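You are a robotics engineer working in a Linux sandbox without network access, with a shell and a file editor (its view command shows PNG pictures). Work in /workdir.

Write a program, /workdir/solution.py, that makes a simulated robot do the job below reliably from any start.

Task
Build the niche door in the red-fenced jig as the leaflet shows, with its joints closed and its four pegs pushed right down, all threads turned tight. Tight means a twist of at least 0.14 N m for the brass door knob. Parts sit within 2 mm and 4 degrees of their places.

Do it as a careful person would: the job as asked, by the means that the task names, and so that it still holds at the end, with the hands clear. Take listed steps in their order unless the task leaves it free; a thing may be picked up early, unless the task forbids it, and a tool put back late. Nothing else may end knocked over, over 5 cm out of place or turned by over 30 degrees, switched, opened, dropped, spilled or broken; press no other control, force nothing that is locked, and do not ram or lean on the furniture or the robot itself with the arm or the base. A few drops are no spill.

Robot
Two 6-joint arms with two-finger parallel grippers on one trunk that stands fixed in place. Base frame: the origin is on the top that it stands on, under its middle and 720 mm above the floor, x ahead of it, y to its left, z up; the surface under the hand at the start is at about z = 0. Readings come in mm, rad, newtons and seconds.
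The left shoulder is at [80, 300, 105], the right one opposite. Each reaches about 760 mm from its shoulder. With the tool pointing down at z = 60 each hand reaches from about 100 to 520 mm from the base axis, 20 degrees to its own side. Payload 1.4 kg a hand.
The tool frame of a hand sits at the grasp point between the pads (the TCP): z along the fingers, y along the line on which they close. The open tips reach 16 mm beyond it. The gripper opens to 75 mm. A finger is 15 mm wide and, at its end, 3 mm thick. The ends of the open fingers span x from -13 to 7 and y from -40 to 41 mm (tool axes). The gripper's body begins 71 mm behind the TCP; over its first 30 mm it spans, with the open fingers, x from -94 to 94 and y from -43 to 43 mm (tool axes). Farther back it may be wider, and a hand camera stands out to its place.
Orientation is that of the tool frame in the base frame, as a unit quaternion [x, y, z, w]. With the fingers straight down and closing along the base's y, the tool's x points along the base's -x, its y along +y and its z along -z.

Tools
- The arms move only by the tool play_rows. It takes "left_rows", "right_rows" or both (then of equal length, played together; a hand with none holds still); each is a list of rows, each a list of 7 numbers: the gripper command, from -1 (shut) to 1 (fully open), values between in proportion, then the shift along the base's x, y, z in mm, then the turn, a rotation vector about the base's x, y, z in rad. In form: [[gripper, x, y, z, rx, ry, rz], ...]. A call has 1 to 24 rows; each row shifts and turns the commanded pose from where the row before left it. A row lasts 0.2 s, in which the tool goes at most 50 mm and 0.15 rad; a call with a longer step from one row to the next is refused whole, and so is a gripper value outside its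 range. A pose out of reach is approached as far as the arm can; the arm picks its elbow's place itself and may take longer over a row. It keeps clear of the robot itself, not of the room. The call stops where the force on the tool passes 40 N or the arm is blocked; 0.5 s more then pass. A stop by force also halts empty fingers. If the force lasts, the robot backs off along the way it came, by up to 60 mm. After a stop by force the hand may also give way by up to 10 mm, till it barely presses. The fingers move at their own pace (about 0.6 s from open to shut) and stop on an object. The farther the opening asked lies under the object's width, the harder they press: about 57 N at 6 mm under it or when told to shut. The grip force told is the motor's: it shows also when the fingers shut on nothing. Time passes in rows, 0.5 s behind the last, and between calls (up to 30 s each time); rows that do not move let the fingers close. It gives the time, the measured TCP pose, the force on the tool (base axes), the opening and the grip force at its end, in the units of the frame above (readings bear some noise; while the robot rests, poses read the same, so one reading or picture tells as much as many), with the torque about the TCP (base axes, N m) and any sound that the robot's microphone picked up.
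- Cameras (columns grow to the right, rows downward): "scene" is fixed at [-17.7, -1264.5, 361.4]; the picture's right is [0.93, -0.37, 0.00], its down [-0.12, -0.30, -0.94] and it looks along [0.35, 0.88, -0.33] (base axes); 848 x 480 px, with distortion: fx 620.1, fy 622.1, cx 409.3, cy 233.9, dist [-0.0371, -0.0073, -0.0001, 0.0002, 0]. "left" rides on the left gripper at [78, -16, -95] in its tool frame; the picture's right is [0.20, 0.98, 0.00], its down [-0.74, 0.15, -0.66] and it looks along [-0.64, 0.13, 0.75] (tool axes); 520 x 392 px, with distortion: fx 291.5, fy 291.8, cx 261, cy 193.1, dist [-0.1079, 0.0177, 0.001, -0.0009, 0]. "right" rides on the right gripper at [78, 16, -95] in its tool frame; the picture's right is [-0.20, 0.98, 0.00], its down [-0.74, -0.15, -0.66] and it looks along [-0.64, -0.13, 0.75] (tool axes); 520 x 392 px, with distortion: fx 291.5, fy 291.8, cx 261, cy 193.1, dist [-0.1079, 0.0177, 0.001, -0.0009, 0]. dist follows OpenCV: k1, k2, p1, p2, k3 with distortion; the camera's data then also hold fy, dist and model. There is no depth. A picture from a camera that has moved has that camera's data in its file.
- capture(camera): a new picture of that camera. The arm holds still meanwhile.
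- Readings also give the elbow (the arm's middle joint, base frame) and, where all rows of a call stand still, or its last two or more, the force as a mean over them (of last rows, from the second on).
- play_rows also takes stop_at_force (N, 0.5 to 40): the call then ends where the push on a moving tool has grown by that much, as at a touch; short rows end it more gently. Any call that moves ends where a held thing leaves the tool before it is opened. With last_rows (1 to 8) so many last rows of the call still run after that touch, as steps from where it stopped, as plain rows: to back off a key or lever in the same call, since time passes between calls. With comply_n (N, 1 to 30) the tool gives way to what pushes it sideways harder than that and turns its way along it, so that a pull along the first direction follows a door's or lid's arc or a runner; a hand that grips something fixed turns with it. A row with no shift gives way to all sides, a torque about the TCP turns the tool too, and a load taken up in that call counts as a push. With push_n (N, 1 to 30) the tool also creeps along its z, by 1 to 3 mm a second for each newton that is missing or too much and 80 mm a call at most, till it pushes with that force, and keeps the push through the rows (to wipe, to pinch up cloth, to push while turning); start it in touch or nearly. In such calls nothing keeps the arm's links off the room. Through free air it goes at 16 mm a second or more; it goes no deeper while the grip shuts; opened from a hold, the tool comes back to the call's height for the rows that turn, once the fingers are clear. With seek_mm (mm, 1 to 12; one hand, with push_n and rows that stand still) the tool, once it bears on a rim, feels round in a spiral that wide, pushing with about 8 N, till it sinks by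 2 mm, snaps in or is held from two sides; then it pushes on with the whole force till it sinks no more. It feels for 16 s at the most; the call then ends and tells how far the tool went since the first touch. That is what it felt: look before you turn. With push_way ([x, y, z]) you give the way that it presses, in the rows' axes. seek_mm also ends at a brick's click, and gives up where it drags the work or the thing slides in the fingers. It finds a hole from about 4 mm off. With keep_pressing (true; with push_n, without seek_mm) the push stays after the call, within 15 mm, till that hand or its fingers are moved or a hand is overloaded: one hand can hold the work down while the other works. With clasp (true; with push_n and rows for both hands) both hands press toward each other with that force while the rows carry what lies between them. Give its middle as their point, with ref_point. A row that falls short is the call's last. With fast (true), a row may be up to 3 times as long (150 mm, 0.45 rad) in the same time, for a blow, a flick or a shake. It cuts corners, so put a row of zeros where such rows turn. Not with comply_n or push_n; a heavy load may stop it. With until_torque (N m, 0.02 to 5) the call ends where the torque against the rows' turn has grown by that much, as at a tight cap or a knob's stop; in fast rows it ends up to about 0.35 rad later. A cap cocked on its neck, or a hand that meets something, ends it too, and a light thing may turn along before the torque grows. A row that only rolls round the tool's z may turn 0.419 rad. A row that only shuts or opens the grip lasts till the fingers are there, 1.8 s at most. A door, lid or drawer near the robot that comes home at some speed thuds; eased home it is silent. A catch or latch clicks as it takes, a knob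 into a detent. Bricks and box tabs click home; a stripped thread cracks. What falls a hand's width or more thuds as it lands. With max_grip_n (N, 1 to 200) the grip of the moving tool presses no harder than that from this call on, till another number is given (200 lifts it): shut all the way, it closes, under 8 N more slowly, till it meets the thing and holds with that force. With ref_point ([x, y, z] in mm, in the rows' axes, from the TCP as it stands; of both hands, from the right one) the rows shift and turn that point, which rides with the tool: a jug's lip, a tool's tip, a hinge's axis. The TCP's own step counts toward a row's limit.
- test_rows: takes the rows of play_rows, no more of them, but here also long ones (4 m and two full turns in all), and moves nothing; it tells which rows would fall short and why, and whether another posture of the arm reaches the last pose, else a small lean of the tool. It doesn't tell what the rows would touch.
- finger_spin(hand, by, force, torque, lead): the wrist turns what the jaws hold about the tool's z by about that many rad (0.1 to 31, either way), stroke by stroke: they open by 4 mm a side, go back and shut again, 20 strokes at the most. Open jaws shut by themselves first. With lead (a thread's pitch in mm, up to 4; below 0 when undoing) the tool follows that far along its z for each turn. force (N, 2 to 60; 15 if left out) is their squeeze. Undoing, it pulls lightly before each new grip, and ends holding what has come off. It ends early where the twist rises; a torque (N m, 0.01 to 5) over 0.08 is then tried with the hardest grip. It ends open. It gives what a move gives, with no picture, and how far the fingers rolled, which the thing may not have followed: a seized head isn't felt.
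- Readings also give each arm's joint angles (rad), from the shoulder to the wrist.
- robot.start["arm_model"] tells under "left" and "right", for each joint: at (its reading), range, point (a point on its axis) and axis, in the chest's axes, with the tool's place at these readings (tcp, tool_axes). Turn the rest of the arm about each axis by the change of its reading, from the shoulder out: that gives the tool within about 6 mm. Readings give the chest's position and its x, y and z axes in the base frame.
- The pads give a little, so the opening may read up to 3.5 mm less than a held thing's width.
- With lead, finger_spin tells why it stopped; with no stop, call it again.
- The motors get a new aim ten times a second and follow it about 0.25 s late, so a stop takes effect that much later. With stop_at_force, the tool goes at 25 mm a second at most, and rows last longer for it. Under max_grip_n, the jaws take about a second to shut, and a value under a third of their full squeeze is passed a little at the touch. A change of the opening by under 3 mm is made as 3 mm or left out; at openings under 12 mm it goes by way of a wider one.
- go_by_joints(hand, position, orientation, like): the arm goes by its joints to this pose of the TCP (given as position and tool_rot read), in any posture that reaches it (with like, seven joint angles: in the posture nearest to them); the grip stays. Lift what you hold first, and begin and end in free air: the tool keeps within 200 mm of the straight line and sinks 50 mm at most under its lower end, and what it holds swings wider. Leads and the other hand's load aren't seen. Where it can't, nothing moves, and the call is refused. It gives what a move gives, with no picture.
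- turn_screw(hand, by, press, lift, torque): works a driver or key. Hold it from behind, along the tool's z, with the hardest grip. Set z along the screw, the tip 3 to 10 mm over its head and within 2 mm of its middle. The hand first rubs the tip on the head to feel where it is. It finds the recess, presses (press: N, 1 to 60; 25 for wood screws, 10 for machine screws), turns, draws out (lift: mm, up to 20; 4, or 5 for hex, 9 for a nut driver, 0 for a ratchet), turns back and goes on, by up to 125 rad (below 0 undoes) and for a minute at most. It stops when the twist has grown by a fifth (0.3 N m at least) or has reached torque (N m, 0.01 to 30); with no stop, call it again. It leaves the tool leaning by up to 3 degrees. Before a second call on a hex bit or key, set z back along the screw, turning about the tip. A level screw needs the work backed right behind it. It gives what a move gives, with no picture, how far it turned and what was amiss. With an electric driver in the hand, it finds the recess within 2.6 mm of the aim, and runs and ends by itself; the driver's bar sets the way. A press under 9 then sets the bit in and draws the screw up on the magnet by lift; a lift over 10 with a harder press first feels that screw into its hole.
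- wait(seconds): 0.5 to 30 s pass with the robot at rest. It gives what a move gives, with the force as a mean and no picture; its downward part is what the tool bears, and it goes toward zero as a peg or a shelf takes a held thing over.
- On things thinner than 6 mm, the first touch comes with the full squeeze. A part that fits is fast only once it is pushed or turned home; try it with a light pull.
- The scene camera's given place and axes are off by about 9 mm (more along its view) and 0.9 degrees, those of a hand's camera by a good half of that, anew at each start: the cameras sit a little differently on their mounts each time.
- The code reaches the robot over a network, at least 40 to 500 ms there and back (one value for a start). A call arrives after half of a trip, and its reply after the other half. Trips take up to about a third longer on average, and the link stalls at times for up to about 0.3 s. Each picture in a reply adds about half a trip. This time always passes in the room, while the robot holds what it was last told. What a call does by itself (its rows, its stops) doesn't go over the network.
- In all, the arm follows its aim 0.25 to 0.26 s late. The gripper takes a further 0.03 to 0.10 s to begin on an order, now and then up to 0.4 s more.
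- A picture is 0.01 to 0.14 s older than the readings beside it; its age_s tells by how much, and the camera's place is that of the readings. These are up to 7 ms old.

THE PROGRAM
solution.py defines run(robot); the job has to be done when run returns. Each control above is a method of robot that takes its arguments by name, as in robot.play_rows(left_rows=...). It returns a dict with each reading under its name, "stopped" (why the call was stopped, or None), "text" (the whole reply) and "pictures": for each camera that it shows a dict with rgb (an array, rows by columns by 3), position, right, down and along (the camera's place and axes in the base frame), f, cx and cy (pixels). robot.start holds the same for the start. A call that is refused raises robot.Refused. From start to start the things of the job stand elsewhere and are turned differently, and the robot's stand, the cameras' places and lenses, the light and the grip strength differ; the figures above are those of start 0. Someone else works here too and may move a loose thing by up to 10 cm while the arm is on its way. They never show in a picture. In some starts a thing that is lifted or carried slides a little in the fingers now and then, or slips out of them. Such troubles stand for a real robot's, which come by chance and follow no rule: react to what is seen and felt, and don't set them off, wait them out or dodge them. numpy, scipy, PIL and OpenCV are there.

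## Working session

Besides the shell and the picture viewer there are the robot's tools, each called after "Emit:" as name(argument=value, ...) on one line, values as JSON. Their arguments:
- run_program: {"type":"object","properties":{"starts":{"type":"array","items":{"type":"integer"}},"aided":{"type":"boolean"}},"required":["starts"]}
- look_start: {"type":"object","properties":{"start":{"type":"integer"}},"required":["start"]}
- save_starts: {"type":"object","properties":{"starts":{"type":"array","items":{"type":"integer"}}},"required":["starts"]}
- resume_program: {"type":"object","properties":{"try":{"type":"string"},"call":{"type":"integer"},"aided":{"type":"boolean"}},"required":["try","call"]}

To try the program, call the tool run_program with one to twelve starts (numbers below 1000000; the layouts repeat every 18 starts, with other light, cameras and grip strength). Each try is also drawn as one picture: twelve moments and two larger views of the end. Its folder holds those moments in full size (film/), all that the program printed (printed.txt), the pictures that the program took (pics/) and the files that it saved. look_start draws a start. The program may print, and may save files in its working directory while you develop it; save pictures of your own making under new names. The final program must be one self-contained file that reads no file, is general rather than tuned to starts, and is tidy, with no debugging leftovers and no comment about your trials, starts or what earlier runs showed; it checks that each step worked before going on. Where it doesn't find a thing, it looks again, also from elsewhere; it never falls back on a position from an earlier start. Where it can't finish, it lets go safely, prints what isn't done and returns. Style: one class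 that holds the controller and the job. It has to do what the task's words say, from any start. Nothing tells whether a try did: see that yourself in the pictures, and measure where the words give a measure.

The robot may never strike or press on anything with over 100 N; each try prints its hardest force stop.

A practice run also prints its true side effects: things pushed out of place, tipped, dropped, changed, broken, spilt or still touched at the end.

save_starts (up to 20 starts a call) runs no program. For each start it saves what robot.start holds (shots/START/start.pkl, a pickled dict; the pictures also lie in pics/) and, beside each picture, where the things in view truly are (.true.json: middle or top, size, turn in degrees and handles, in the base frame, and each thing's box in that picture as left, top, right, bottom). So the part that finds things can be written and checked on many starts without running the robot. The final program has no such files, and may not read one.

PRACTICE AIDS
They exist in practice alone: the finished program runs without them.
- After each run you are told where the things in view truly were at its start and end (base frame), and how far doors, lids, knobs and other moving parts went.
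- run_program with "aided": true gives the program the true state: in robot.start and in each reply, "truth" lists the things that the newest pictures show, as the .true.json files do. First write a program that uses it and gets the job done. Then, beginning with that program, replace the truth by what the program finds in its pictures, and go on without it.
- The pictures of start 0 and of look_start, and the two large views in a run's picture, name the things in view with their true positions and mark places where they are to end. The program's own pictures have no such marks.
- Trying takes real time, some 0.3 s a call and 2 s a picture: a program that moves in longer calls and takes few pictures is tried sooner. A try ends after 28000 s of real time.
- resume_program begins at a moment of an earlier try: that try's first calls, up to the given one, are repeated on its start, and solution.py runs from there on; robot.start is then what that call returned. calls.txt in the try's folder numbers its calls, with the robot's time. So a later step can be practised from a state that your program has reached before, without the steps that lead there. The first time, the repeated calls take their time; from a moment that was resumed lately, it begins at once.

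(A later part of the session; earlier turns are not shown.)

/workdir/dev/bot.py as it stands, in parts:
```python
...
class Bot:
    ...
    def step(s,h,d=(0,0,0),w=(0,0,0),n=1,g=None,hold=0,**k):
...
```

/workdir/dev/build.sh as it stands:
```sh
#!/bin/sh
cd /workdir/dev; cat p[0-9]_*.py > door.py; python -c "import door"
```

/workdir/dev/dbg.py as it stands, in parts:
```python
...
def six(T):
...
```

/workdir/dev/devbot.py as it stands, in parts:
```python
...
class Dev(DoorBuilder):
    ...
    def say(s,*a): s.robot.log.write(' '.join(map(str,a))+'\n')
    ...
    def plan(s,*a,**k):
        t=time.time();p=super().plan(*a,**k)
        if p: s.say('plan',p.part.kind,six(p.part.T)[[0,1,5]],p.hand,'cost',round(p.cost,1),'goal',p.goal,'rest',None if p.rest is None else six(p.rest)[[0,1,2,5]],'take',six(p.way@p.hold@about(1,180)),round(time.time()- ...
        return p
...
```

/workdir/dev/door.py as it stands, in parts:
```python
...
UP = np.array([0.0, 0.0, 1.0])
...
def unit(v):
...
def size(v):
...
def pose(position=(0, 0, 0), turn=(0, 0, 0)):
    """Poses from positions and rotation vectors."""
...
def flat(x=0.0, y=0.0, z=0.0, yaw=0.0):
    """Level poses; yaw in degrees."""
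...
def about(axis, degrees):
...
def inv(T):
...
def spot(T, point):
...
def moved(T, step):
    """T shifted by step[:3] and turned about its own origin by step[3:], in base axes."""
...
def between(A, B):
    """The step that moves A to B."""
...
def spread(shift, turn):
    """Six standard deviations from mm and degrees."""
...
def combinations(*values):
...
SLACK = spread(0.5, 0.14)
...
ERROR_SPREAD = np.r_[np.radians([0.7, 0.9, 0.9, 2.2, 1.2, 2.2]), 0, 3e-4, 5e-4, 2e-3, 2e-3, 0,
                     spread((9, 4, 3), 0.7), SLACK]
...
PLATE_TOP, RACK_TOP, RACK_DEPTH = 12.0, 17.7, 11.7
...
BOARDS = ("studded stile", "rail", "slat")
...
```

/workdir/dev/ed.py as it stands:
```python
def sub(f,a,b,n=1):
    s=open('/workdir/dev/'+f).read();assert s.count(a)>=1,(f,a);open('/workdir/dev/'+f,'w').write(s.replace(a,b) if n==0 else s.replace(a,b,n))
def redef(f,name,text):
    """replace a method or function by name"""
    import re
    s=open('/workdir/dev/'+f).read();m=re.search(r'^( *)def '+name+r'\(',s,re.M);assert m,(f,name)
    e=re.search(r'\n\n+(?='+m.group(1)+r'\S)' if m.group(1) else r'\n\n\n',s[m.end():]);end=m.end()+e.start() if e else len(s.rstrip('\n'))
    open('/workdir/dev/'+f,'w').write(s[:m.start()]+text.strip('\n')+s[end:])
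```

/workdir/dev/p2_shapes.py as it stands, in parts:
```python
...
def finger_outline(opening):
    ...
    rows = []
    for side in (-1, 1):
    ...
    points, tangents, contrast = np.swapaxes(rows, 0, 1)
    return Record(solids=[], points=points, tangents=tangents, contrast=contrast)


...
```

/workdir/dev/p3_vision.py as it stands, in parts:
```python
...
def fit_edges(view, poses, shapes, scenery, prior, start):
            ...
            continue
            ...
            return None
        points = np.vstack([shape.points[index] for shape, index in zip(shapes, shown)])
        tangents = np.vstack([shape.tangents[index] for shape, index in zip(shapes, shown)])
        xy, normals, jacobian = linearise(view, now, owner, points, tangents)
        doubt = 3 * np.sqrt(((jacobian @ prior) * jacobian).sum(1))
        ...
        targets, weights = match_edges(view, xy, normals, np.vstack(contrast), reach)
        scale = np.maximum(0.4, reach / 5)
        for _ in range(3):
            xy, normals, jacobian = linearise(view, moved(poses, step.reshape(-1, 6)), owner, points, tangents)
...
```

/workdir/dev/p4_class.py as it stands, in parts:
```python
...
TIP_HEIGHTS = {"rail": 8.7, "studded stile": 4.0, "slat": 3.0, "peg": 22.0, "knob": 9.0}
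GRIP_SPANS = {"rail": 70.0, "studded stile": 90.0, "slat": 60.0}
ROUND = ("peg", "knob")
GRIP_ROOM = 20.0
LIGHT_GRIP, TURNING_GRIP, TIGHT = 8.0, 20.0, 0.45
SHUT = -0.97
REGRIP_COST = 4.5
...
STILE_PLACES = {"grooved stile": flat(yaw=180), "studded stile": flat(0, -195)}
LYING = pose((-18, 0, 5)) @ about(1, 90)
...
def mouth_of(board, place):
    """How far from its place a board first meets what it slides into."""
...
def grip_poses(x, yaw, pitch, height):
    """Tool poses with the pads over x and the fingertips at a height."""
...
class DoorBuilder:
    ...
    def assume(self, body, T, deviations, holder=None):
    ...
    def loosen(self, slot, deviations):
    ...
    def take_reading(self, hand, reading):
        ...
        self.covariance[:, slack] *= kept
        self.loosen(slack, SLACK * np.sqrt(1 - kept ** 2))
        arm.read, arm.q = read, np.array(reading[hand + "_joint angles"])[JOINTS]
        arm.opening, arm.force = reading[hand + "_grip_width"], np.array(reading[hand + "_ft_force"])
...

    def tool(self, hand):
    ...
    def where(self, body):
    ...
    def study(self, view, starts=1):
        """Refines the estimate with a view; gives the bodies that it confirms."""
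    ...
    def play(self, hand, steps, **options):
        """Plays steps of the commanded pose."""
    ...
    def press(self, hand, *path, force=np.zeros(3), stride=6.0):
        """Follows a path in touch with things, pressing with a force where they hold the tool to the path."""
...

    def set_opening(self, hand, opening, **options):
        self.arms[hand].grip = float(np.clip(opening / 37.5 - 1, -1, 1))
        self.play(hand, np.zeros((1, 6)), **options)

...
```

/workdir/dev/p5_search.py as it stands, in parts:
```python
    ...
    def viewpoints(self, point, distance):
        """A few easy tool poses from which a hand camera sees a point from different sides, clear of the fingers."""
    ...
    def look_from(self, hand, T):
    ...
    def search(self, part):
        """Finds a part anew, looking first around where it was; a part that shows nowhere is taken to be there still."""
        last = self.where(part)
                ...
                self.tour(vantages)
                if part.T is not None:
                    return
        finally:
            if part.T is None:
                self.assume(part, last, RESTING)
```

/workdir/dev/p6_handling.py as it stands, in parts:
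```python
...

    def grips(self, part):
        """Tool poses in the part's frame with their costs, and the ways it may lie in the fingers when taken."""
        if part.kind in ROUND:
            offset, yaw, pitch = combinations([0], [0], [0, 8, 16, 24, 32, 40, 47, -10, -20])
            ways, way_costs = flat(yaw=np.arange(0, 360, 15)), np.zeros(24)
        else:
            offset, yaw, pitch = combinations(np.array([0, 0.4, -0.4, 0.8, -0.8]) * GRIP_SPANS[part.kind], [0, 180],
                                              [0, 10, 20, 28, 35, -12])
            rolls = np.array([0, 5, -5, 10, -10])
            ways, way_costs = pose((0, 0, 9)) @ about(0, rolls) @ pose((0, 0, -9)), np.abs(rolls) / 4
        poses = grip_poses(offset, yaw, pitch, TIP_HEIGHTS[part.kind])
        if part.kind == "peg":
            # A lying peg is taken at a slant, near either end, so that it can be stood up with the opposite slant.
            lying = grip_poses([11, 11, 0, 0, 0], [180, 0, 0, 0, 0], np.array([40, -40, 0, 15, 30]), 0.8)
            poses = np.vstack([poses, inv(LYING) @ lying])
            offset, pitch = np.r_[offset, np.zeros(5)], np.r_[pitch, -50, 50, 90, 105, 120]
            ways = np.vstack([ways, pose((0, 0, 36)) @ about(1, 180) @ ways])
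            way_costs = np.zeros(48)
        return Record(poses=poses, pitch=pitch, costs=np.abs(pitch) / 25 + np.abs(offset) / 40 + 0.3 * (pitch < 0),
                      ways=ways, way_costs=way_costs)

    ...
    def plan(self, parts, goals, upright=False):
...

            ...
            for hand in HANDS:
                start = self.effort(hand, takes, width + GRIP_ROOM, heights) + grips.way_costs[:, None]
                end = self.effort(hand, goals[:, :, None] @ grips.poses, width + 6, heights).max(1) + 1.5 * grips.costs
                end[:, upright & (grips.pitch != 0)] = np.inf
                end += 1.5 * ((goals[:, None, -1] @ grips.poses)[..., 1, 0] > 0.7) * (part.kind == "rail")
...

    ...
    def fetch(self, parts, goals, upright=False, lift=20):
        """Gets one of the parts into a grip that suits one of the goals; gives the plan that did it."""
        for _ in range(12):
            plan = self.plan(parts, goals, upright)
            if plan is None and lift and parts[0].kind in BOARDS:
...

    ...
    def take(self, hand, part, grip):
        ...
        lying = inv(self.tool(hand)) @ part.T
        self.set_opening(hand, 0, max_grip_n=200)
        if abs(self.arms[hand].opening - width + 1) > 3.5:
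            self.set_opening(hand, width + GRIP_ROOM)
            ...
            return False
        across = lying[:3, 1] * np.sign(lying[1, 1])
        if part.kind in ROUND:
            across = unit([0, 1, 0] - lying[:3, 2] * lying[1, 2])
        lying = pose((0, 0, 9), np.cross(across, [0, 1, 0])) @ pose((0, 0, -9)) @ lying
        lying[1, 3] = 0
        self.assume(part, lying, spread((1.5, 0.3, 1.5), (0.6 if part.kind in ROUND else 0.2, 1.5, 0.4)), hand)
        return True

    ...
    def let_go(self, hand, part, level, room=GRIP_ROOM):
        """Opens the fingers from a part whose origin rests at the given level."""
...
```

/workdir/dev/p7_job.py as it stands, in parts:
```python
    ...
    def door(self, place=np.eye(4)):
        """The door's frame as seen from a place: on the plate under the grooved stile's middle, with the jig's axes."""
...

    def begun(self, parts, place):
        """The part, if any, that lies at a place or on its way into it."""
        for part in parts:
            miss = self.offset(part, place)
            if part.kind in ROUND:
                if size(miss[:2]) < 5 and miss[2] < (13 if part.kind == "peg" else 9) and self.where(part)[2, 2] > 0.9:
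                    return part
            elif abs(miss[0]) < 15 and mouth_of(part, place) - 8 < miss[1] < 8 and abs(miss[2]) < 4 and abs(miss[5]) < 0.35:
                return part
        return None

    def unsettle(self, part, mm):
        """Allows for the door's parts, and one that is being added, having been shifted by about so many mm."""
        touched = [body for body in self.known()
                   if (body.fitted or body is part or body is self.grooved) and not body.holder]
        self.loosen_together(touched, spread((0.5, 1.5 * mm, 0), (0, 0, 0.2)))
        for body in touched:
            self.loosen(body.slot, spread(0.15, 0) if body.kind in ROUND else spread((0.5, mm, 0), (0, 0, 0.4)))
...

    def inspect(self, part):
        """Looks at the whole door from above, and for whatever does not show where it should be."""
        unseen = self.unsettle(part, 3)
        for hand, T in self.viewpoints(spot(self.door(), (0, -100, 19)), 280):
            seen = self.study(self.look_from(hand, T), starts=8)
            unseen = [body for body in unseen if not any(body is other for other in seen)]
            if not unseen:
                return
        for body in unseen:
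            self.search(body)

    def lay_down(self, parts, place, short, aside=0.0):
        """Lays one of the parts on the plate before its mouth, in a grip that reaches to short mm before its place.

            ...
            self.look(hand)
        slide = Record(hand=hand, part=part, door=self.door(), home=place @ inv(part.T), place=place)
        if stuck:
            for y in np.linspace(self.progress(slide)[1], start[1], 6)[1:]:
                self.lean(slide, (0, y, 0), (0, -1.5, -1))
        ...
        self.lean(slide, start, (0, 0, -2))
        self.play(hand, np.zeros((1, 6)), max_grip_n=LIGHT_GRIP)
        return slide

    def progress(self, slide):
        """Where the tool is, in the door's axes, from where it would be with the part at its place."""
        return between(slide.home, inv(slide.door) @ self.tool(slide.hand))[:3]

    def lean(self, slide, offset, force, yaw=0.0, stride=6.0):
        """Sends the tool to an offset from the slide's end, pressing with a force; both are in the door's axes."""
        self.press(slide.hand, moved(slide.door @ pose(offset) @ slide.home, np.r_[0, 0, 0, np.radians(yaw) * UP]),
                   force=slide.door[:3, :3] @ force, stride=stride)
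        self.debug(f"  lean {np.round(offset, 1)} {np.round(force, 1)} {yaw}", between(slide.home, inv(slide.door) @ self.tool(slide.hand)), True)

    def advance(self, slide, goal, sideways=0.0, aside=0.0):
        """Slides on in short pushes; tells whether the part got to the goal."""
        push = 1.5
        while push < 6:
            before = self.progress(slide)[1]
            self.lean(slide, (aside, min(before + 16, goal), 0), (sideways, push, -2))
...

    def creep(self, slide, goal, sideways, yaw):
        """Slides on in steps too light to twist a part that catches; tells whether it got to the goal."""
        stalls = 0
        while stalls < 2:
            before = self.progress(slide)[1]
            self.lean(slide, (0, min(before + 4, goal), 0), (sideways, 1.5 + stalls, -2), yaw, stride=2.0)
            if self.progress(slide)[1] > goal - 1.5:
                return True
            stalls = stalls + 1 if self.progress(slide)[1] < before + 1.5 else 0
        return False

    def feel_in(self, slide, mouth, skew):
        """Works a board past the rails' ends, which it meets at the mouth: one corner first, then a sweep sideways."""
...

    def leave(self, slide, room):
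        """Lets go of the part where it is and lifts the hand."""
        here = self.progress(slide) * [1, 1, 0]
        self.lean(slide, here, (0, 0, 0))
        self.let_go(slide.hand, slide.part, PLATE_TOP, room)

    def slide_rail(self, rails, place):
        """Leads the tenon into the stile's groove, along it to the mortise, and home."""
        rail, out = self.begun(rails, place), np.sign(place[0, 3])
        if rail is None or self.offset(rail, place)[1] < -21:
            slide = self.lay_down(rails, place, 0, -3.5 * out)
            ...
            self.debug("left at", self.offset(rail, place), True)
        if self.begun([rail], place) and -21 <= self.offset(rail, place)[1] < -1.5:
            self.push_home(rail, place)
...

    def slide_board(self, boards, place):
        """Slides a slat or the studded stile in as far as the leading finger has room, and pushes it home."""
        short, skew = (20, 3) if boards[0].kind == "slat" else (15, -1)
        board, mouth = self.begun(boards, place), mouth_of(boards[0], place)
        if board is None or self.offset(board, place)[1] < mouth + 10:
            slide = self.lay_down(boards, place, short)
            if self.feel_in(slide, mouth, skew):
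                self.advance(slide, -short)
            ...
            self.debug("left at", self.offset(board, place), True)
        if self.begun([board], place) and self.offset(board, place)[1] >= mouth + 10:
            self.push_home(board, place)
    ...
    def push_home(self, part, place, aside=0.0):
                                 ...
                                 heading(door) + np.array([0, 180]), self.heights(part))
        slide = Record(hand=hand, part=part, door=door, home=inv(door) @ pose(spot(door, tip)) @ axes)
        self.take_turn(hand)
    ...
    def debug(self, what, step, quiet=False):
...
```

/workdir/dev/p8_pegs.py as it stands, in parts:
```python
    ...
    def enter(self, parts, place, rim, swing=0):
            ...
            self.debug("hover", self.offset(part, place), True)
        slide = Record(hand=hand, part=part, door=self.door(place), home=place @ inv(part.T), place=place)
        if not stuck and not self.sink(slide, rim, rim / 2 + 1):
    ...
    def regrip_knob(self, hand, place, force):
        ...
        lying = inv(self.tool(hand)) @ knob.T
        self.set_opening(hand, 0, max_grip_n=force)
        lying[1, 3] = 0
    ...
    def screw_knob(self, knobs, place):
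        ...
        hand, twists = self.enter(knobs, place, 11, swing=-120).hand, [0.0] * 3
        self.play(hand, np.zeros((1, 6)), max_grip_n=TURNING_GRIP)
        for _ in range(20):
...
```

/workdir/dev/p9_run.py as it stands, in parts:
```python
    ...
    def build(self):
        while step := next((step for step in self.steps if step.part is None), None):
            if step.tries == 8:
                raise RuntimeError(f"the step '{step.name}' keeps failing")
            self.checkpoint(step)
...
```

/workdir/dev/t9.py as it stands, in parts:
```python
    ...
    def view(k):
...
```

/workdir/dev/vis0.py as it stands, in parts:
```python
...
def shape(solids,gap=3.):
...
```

View /workdir/out/a.png

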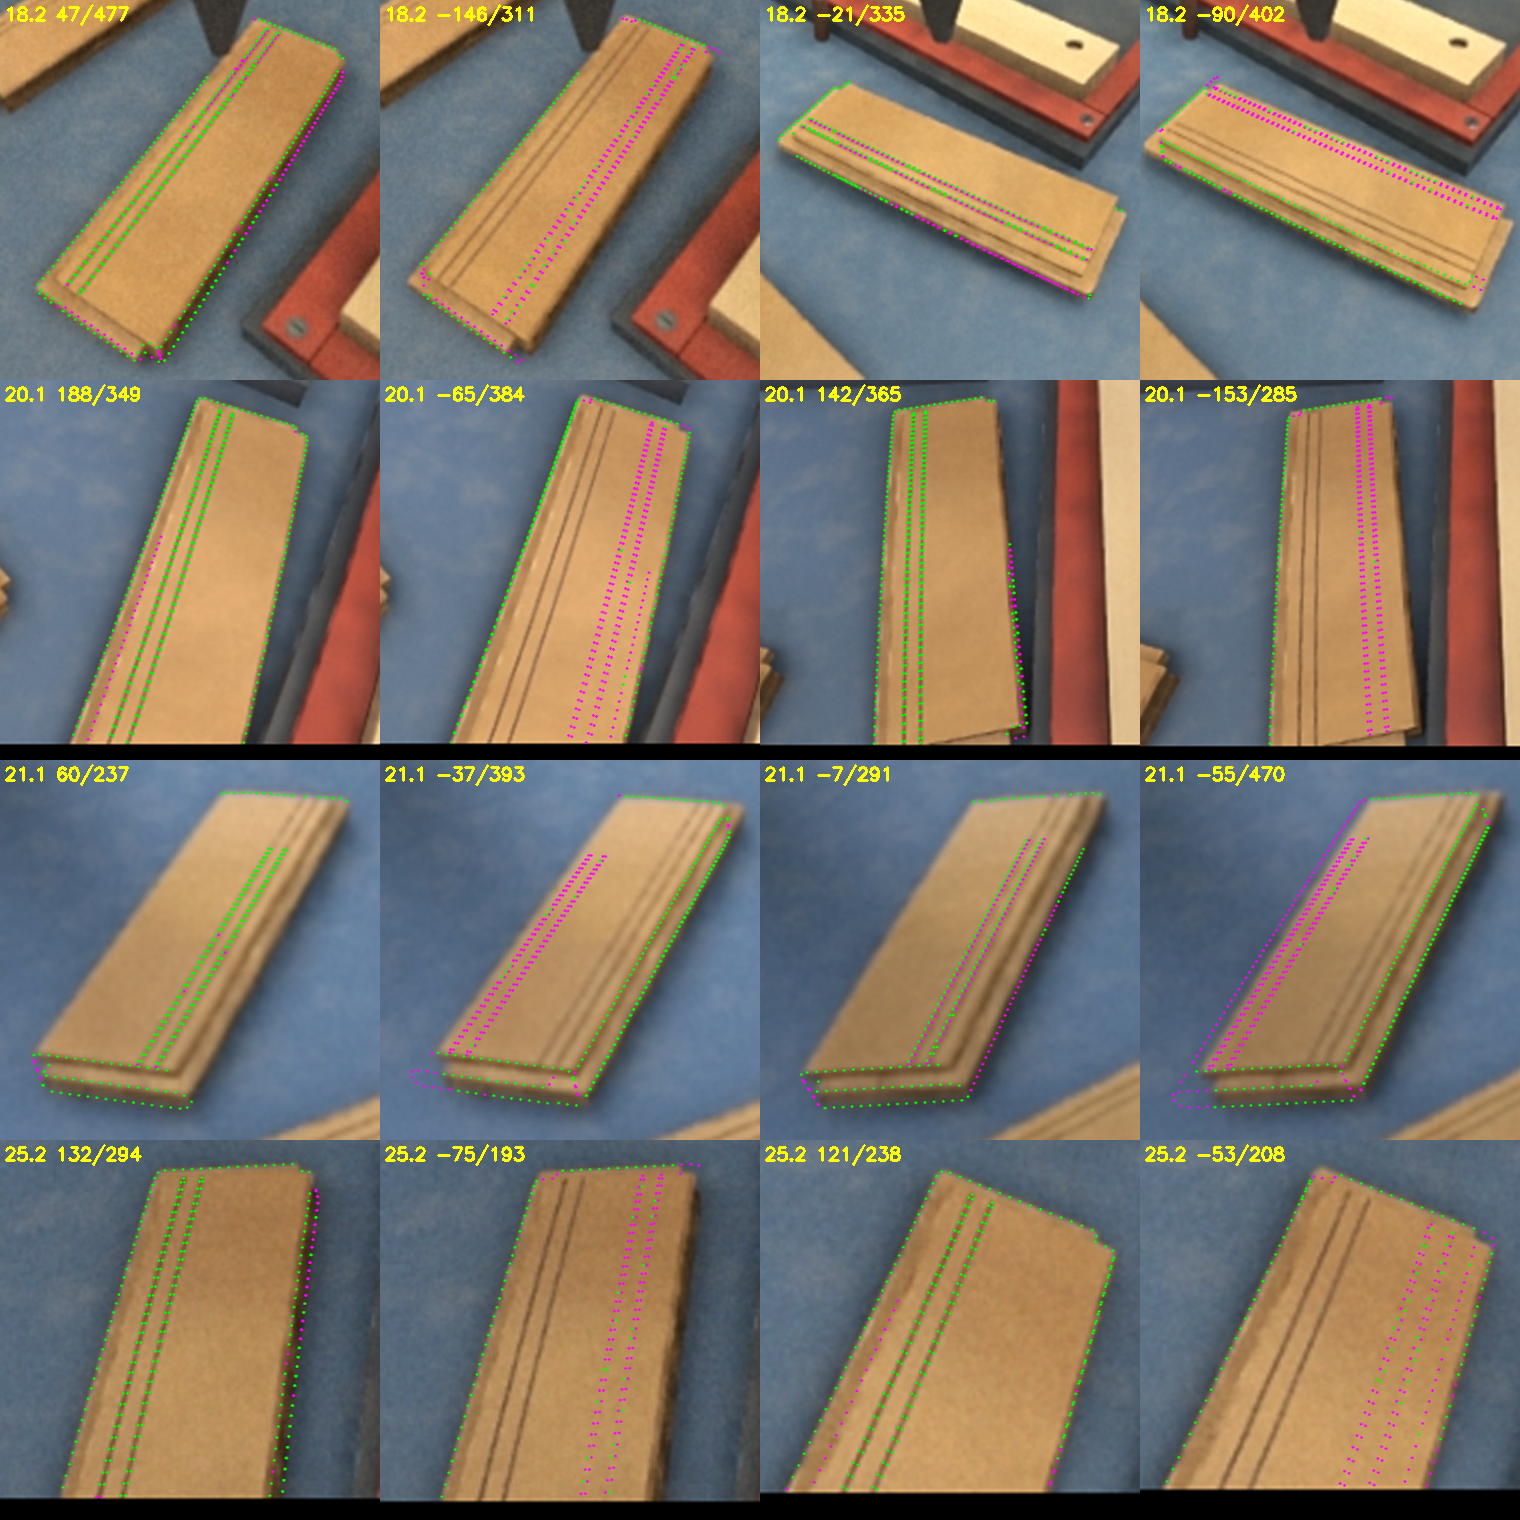

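```bash
cd /workdir/dev; export OMP_NUM_THREADS=1 OPENBLAS_NUM_THREADS=1
cat > /tmp/e3.py <<'E'
import sys;sys.path.insert(0,'/workdir/dev')
from ed import *
sub('p2_shapes.py','tangents=tangents, contrast=contrast)','tangents=tangents, contrast=contrast, thin=np.zeros(len(points)))')
sub('p3_vision.py','''        points = np.vstack([shape.points[index] for shape, index in zip(shapes, shown)])
        tangents = np.vstack([shape.tangents[index] for shape, index in zip(shapes, shown)])
''','''        points, tangents, thin = (np.concatenate([vars(shape)[name][index] for shape, index in zip(shapes, shown)])
                                  for name in ("points", "tangents", "thin"))
''')
sub('p3_vision.py','''        scale = np.maximum(0.4, reach / 5)
''','''        # Blur widens a thin line.
        targets -= normals * (0.6 * thin * np.sign(np.vstack(contrast).sum(1)) / view.lens["f"])[:, None]
        scale = np.maximum(0.4, reach / 5)
''')
E
python /tmp/e3.py; ./build.sh; python t22.py | sort; K=rail python t22.py | sort | tr '\n' '|'
```

```text
18  inf( 295)  inf( 960)  inf( 780)
19  inf(1139)  inf( 727)  inf(1148)
20  inf( 810)  inf( 538)  336( 484)
21  inf(1022)  inf( 340)  inf(1142)
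22  inf(1011)  677( 959)  inf( 768)
23  inf( 170)  inf( 802)  312( 489)
24  inf( 759)  inf(1276)  inf( 826)
25  inf( 303)  inf( 637)  inf( 369)
26  inf(1124)  inf(1014)  inf( 580)
27  inf( 719)  inf( 606)  inf( 396)
28 1063(1422)  584( 804)  inf(1092)
29  inf( 708)  inf( 571)
30  inf(1048)  inf( 389)  255( 368)
31  inf(1030)  inf( 797)  inf( 552)
32  inf(1033)  inf(1007)  inf( 376)
33  inf( 976)  inf( 939)  inf( 504)
34  inf( 883)  inf( 714)  inf( 472)
35  inf(1197)  inf( 960)  inf( 879)
18  605( 619)  340( 541)|19  450( 813)  537( 742)|20  326( 500)  128( 408)|21  191( 464)  587( 790)|22  199( 524)  106( 172)|23  278( 464)  220( 468)|24  164( 320)  226( 558)|25  386( 577)  293( 504)|26  inf( 729)  359( 500)|27  123( 586)  262( 612)|28  inf( 296)  638( 697)|29  155( 577)  247( 454)|30  143( 328)  214( 685)|31  313( 494)  259( 549)|32  618( 860)  359( 597)|33  161( 379)  443( 697)|34  399( 661)  357( 493)|35  526( 620)  491( 673)|
```

```bash
cd /workdir/dev; export OMP_NUM_THREADS=1 OPENBLAS_NUM_THREADS=1
cat > /tmp/e4.py <<'E'
import sys;sys.path.insert(0,'/workdir/dev')
from ed import *
redef('p6_handling.py','grips','''    def grips(self, part):
        """Tool poses in the part's frame with their costs, and the part's turns that leave it looking the same."""
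        if part.kind in ROUND:
            offset, yaw, pitch, roll = combinations([0], [0], [0, 8, 16, 24, 32, 40, 47, -10, -20], [0])
            ways = flat(yaw=np.arange(0, 360, 15))
        else:
            offset, yaw, pitch, roll = combinations(np.array([0, 0.4, -0.4, 0.8, -0.8]) * GRIP_SPANS[part.kind], [0, 180],
                                                    [0, 10, 20, 28, 35, -12], [0, 9, -9])
            ways = np.eye(4)[None]
        poses = about(0, roll) @ grip_poses(offset, yaw, pitch, TIP_HEIGHTS[part.kind])
        poses[:, 1:3, 3] += np.c_[roll / 6, np.abs(roll) / 3]
        if part.kind == "peg":
            # A lying peg is taken at a slant, near either end, so that it can be stood up with the opposite slant.
            lying = grip_poses([11, 11, 0, 0, 0], [180, 0, 0, 0, 0], np.array([40, -40, 0, 15, 30]), 0.8)
            poses = np.vstack([poses, inv(LYING) @ lying])
            offset, roll, pitch = np.r_[offset, np.zeros(5)], np.r_[roll, np.zeros(5)], np.r_[pitch, -50, 50, 90, 105, 120]
            ways = np.vstack([ways, pose((0, 0, 36)) @ about(1, 180) @ ways])
        return Record(poses=poses, pitch=pitch, roll=roll, ways=ways,
                      costs=np.abs(pitch) / 25 + np.abs(offset) / 40 + 0.3 * (pitch < 0))
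''')
sub('p6_handling.py','heights) + grips.way_costs[:, None]','heights) + np.abs(grips.roll) / 4')
sub('p6_handling.py','end[:, upright & (grips.pitch != 0)] = np.inf','end[:, upright & (grips.pitch != 0) | (grips.roll != 0)] = np.inf')
sub('p6_handling.py','''        across = lying[:3, 1] * np.sign(lying[1, 1])
        if part.kind in ROUND:
            across = unit([0, 1, 0] - lying[:3, 2] * lying[1, 2])
        lying = pose((0, 0, 9), np.cross(across, [0, 1, 0])) @ pose((0, 0, -9)) @ lying
        lying[1, 3] = 0
        self.assume(part, lying, spread((1.5, 0.3, 1.5), (0.6 if part.kind in ROUND else 0.2, 1.5, 0.4)), hand)
''','''        lying[1, 3] -= spot(lying, spot(inv(lying), (0, 0, 9)) * [part.kind in BOARDS, 0, 1])[1]
        self.assume(part, lying, spread((1.5, 0.3, 1.5), (0.7 if part.kind in ROUND else 0.3, 1.5, 0.5)), hand)
''')
sub('p6_handling.py','self.set_opening(hand, 0, max_grip_n=200)\n        if abs','self.set_opening(hand, 0)\n        if abs')
sub('p4_class.py','''    def set_opening(self, hand, opening, **options):
        self.arms[hand].grip = float(np.clip(opening / 37.5 - 1, -1, 1))
        self.play(hand, np.zeros((1, 6)), **options)''','''    def set_opening(self, hand, opening, force=200):
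        self.arms[hand].grip = float(np.clip(opening / 37.5 - 1, -1, 1))
        self.play(hand, np.zeros((1, 6)), max_grip_n=force)''')
sub('p7_job.py','self.play(hand, np.zeros((1, 6)), max_grip_n=LIGHT_GRIP)\n        return slide','self.set_opening(hand, 0, LIGHT_GRIP)\n        slide.opening = self.arms[hand].opening\n        return slide')
sub('p8_pegs.py','self.play(hand, np.zeros((1, 6)), max_grip_n=TURNING_GRIP)','self.set_opening(hand, 0, TURNING_GRIP)')
sub('p8_pegs.py','self.set_opening(hand, 0, max_grip_n=force)','self.set_opening(hand, 0, force)')
sub('p6_handling.py','for _ in range(12):\n            plan','for _ in range(8):\n            plan')
# search
sub('p5_search.py','''"""Finds a part anew, looking first around where it was; a part that shows nowhere is taken to be there still."""''','''"""Finds a part anew, looking first around where it was."""''')
sub('p5_search.py','''                if part.T is not None:
                    return
        finally''','''                if part.T is not None:
                    return
            if not part.fitted:
                raise RuntimeError(f"the {part.kind} shows nowhere")
        finally''')
sub('p4_class.py','''        self.loosen(slack, SLACK * np.sqrt(1 - kept ** 2))
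''','''        self.loosen(arm.slot, np.r_[0.01 * ERROR_SPREAD[:18], SLACK] * np.sqrt(1 - kept ** 2))
''')
# slides
redef('p7_job.py','begun','''    def begun(self, parts, place):
        """The part, if any, that lies at a place or on its way into it."""
        for part in parts:
            miss = self.offset(part, place)
            if part.kind in ROUND:
                if size(miss[:2]) < 5 and miss[2] < (13 if part.kind == "peg" else 9) and self.where(part)[2, 2] > 0.9:
                    return part
            elif abs(miss[0]) < 15 and mouth_of(part, place) - 8 < miss[1] < 25 and abs(miss[2]) < 4 and abs(miss[5]) < 0.4:
                return part
        return None

    def guided(self, board, place):
        """Whether a board is so far in, with both of its corners, that a push will bring it home."""
        miss = self.offset(board, place)
        enough = min(mouth_of(board, place) + 40, -PUSHED[board.kind] - 8)
        return self.begun([board], place) is board and miss[1] - 80 * abs(miss[5]) > enough and abs(miss[5]) < 0.07
''')
sub('p4_class.py','ROUND = ("peg", "knob")\n','ROUND = ("peg", "knob")\n# How much of its way a board is pushed, when the fingers have no more room beside it.\nPUSHED = {"rail": 13.0, "studded stile": 15.0, "slat": 20.0}\n')
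redef('p7_job.py','inspect','''    def inspect(self, part):
        """Looks at the whole door from above, and for whatever does not show where it should be."""
        closed = self.begun([self.studded], STILE_PLACES["studded stile"])
        unseen = [body for body in self.unsettle(part, 3) if not (closed and body.kind in ("rail", "slat"))]
        for hand, T in self.viewpoints(spot(self.door(), (0, -100, 19)), 280):
            seen = [body for body in self.study(self.look_from(hand, T), starts=8)
                    if self.covariance[body.slot[1], body.slot[1]] < self.covariance[self.jig.slot[1], self.jig.slot[1]] + 5]
            unseen = [body for body in unseen if not any(body is other for other in seen)]
            if not unseen:
                return
        for body in unseen:
            self.search(body)
''')
sub('p7_job.py','slide = Record(hand=hand, part=part, door=self.door(), home=place @ inv(part.T), place=place)','slide = Record(hand=hand, part=part, door=self.door(), home=place @ inv(part.T), place=place, pivot=spot(place, 10 * UP))')
sub('p7_job.py','slide = Record(hand=hand, part=part, door=door, home=inv(door) @ pose(spot(door, tip)) @ axes)','home = inv(door) @ pose(spot(door, tip)) @ axes\n        slide = Record(hand=hand, door=door, home=home, pivot=home[:3, 3])')
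sub('p8_pegs.py','slide = Record(hand=hand, part=part, door=self.door(place), home=place @ inv(part.T), place=place)','home = place @ inv(part.T)\n        slide = Record(hand=hand, part=part, door=self.door(place), home=home, pivot=home[:3, 3])')
redef('p7_job.py','progress','''    def progress(self, slide):
        """Where the slide's pivot, which rides with the tool, is from its end, in the door's axes."""
        return spot(inv(slide.door) @ self.tool(slide.hand) @ inv(slide.home), slide.pivot) - slide.pivot
''')
redef('p7_job.py','lean','''    def lean(self, slide, offset, force, yaw=0.0, stride=6.0):
        """Sends the pivot to an offset from the slide's end, pressing with a force; both are in the door's axes."""
        self.press(slide.hand, slide.door @ flat(*(slide.pivot + offset), yaw) @ pose(-slide.pivot) @ slide.home,
                   force=slide.door[:3, :3] @ force, stride=stride)
        self.debug(f"  lean {np.round(offset, 1)} {np.round(force, 1)} {yaw}", np.r_[self.progress(slide), between(slide.home, inv(slide.door) @ self.tool(slide.hand))[3:]], True)

    def twisted(self, slide):
        """Whether the board has caught and turned in the light grip, which pries the fingers apart."""
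        return self.arms[slide.hand].opening > slide.opening + 1.2
''')
sub('p7_job.py','        while push < 6:\n','        while push < 6 and not self.twisted(slide):\n')
redef('p7_job.py','creep','''    def creep(self, slide, goal, sideways, yaw):
        """Slides on in steps too light to twist a part that catches; tells whether it got to the goal."""
        stalls = 0
        while self.progress(slide)[1] < goal - 1.5:
            if stalls == 3 or self.twisted(slide):
                return False
            before = self.progress(slide)[1]
            self.lean(slide, (0.6 * sideways, min(before + 4, goal), 0), (sideways, 1 + 0.75 * stalls, -2), yaw, stride=2.0)
            stalls = stalls + 1 if self.progress(slide)[1] < before + 1.5 else 0
        return True
''')
redef('p7_job.py','feel_in','''    def thread_in(self, slide, mouth):
        """Works a slat into the rails' grooves: askew with one corner, then, moved over to that side, with the other.

        It does not push on while it moves over, or it would drag the loose rail along that it has come up against.
        """
        for sideways in (2.0, 2.5, 3.0, -2.0, -2.5, -3.0, 3.5, -3.5):
            skew = 4 * np.sign(sideways)
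            if abs(sideways) in (2, 3.5):
                self.lean(slide, (0, mouth - 9, 0), (0, -1, -2), skew / 2)
            self.lean(slide, (-0.5 * sideways, mouth - 4, 0), (-0.8 * sideways, -0.5, -2), skew)
            self.creep(slide, mouth + 3.5, -0.6 * sideways, skew)
            self.lean(slide, (0.6 * sideways, min(self.progress(slide)[1], mouth + 3), 0), (sideways, -0.3, -2), 0.75 * skew)
            if self.creep(slide, mouth + 17, 0.8 * sideways, skew / 4):
                return True
        return False

    def feel_on(self, slide, mouth):
        """Works the studded stile onto the rails' tenons, sweeping it sideways along their ends."""
        for sweep in (1.5, -1.5, 2.0, -2.0, 2.5, -2.5, 3.0, -3.0):
            self.lean(slide, (0, mouth - 8, 0), (-sweep / 2, 0, -2), -np.sign(sweep))
            if self.creep(slide, mouth + 14, -0.7 * sweep, -np.sign(sweep)) or self.creep(slide, mouth + 14, sweep, 0):
                return True
        return False
''')
redef('p7_job.py','leave','''    def leave(self, slide, room):
        """Lets go of the board where it is, which may be short of where the fingers have got to."""
        self.lean(slide, self.progress(slide) * [1, 1, 0], (0, 0, 0))
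        self.let_go(slide.hand, slide.part, PLATE_TOP, room)
        beyond = max(self.offset(slide.part, slide.place)[1], 0)
        self.assume(slide.part, moved(slide.part.T, -beyond * slide.door[:3, 1]), spread((1.5, 2 + beyond, 0.1), (0.05, 0.05, 1.5)))
''')
sub('p7_job.py','''        rail, out = self.begun(rails, place), np.sign(place[0, 3])
        if rail is None or self.offset(rail, place)[1] < -21:''','''        rail, out = self.begun(rails, place), np.sign(place[0, 3])
        if rail is None or not self.guided(rail, place):''')
sub('p7_job.py','if self.begun([rail], place) and -21 <= self.offset(rail, place)[1] < -1.5:','if self.guided(rail, place) and self.offset(rail, place)[1] < -1.5:')
sub('p7_job.py','''        short, skew = (20, 3) if boards[0].kind == "slat" else (15, -1)
        board, mouth = self.begun(boards, place), mouth_of(boards[0], place)
        if board is None or self.offset(board, place)[1] < mouth + 10:
            slide = self.lay_down(boards, place, short)
            if self.feel_in(slide, mouth, skew):''','''        board, short = self.begun(boards, place), PUSHED[boards[0].kind]
        if board is None or not self.guided(board, place):
            slide = self.lay_down(boards, place, short)
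            if (self.thread_in if slide.part.kind == "slat" else self.feel_on)(slide, mouth_of(slide.part, place)):''')
sub('p7_job.py','if self.begun([board], place) and self.offset(board, place)[1] >= mouth + 10:','if self.guided(board, place):')
sub('p9_run.py','''            if step.tries == 8:
''','''            if step.tries == 6 or self.reading["clock"] > 6000:
''')
sub('devbot.py',"s.say('plan',p.part.kind,six(p.part.T)[[0,1,5]]","s.say('plan',p.part.kind,six(p.part.T)[[0,1,2,5]]")
E
python /tmp/e4.py; ./build.sh; python t14.py | sort -n
```

```text
0 R R R R R R R L R R40 R32R
1 R R29R R R R28 R R R R40 R47 R
2 R35 RL L L L R L L L L RL
3 R R R R28R LR R L32 L R32 R32 R
4 R35 RL L L L R L L L L R32L
5 R35 RL L L L R L L L L RL
6 R35 R L L L R L L L L R
7 R35 R L L L R L L L L RL
8 R35 R L L L R L L L L32 RL
9 R35!7 RR L L L R L L L L RL
10 R R R LR LR R R L R32 R40 R47R
11 R35 R L L LL RL L L L L32 RL
12 R35!6 RR L L L RL L L L L RL
13 R35 R L L LL L L L L L32 RL
14 R R R LR LR NONE[array([ 592., -640.,   32.])] R L R R40 R
15 R35 R L L L RL L L L L RL
16 R35 R L L L R L L L L LL
17 R R35R R R LR R R R R LR40 RR
```

```bash
cd /workdir; ls; ls dev; wc -l dev/p*.py; cat dev/wrapper.py; cat dev/build.sh; ls runs | tail -8
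```

```text
dev
out
pics
runs
shots
solution.py
start0
__pycache__
bot.py
build.sh
c1.py
c2.py
data.py
dbg.py
devbot.py
door.py
ed.py
edgestat.py
entries.py
fing.pkl
fing.py
geo.py
geo2.py
geo3.py
grid.py
jigobs.pkl
kerr.py
kin.py
layouts.py
list.py
lt.py
mont.py
p1_geometry.py
p2_shapes.py
p3_vision.py
p4_class.py
p5_search.py
p6_handling.py
p7_job.py
p8_pegs.py
p9_run.py
partobs.pkl
resume.sh
sheet.py
show.py
stiff.py
t1.py
t10.py
t11.py
t12.py
t13.py
t14.py
t15.py
t16.py
t17.py
t18.py
t19.py
t2.py
t20.py
t21.py
t22.py
t3.py
t4.py
t5.py
t6.py
t7.py
t8.py
t9.py
tr.py
vis0.py
wrapper.py
  215 dev/p1_geometry.py
  125 dev/p2_shapes.py
  290 dev/p3_vision.py
  322 dev/p4_class.py
  178 dev/p5_search.py
  233 dev/p6_handling.py
  250 dev/p7_job.py
  117 dev/p8_pegs.py
   97 dev/p9_run.py
 1827 total
import sys
sys.path.insert(0,'/workdir/dev')
from devbot import *
def run(robot):
    b=Dev(robot)
    try: b.run()
    except Exception: b.tell(traceback.format_exc()[-600:])
#!/bin/sh
cd /workdir/dev; cat p[0-9]_*.py > door.py; python -c "import door"
025_start2
025_start3
025_start4
026_start3
027_start1
027_start12
027_start17
027_start2
```

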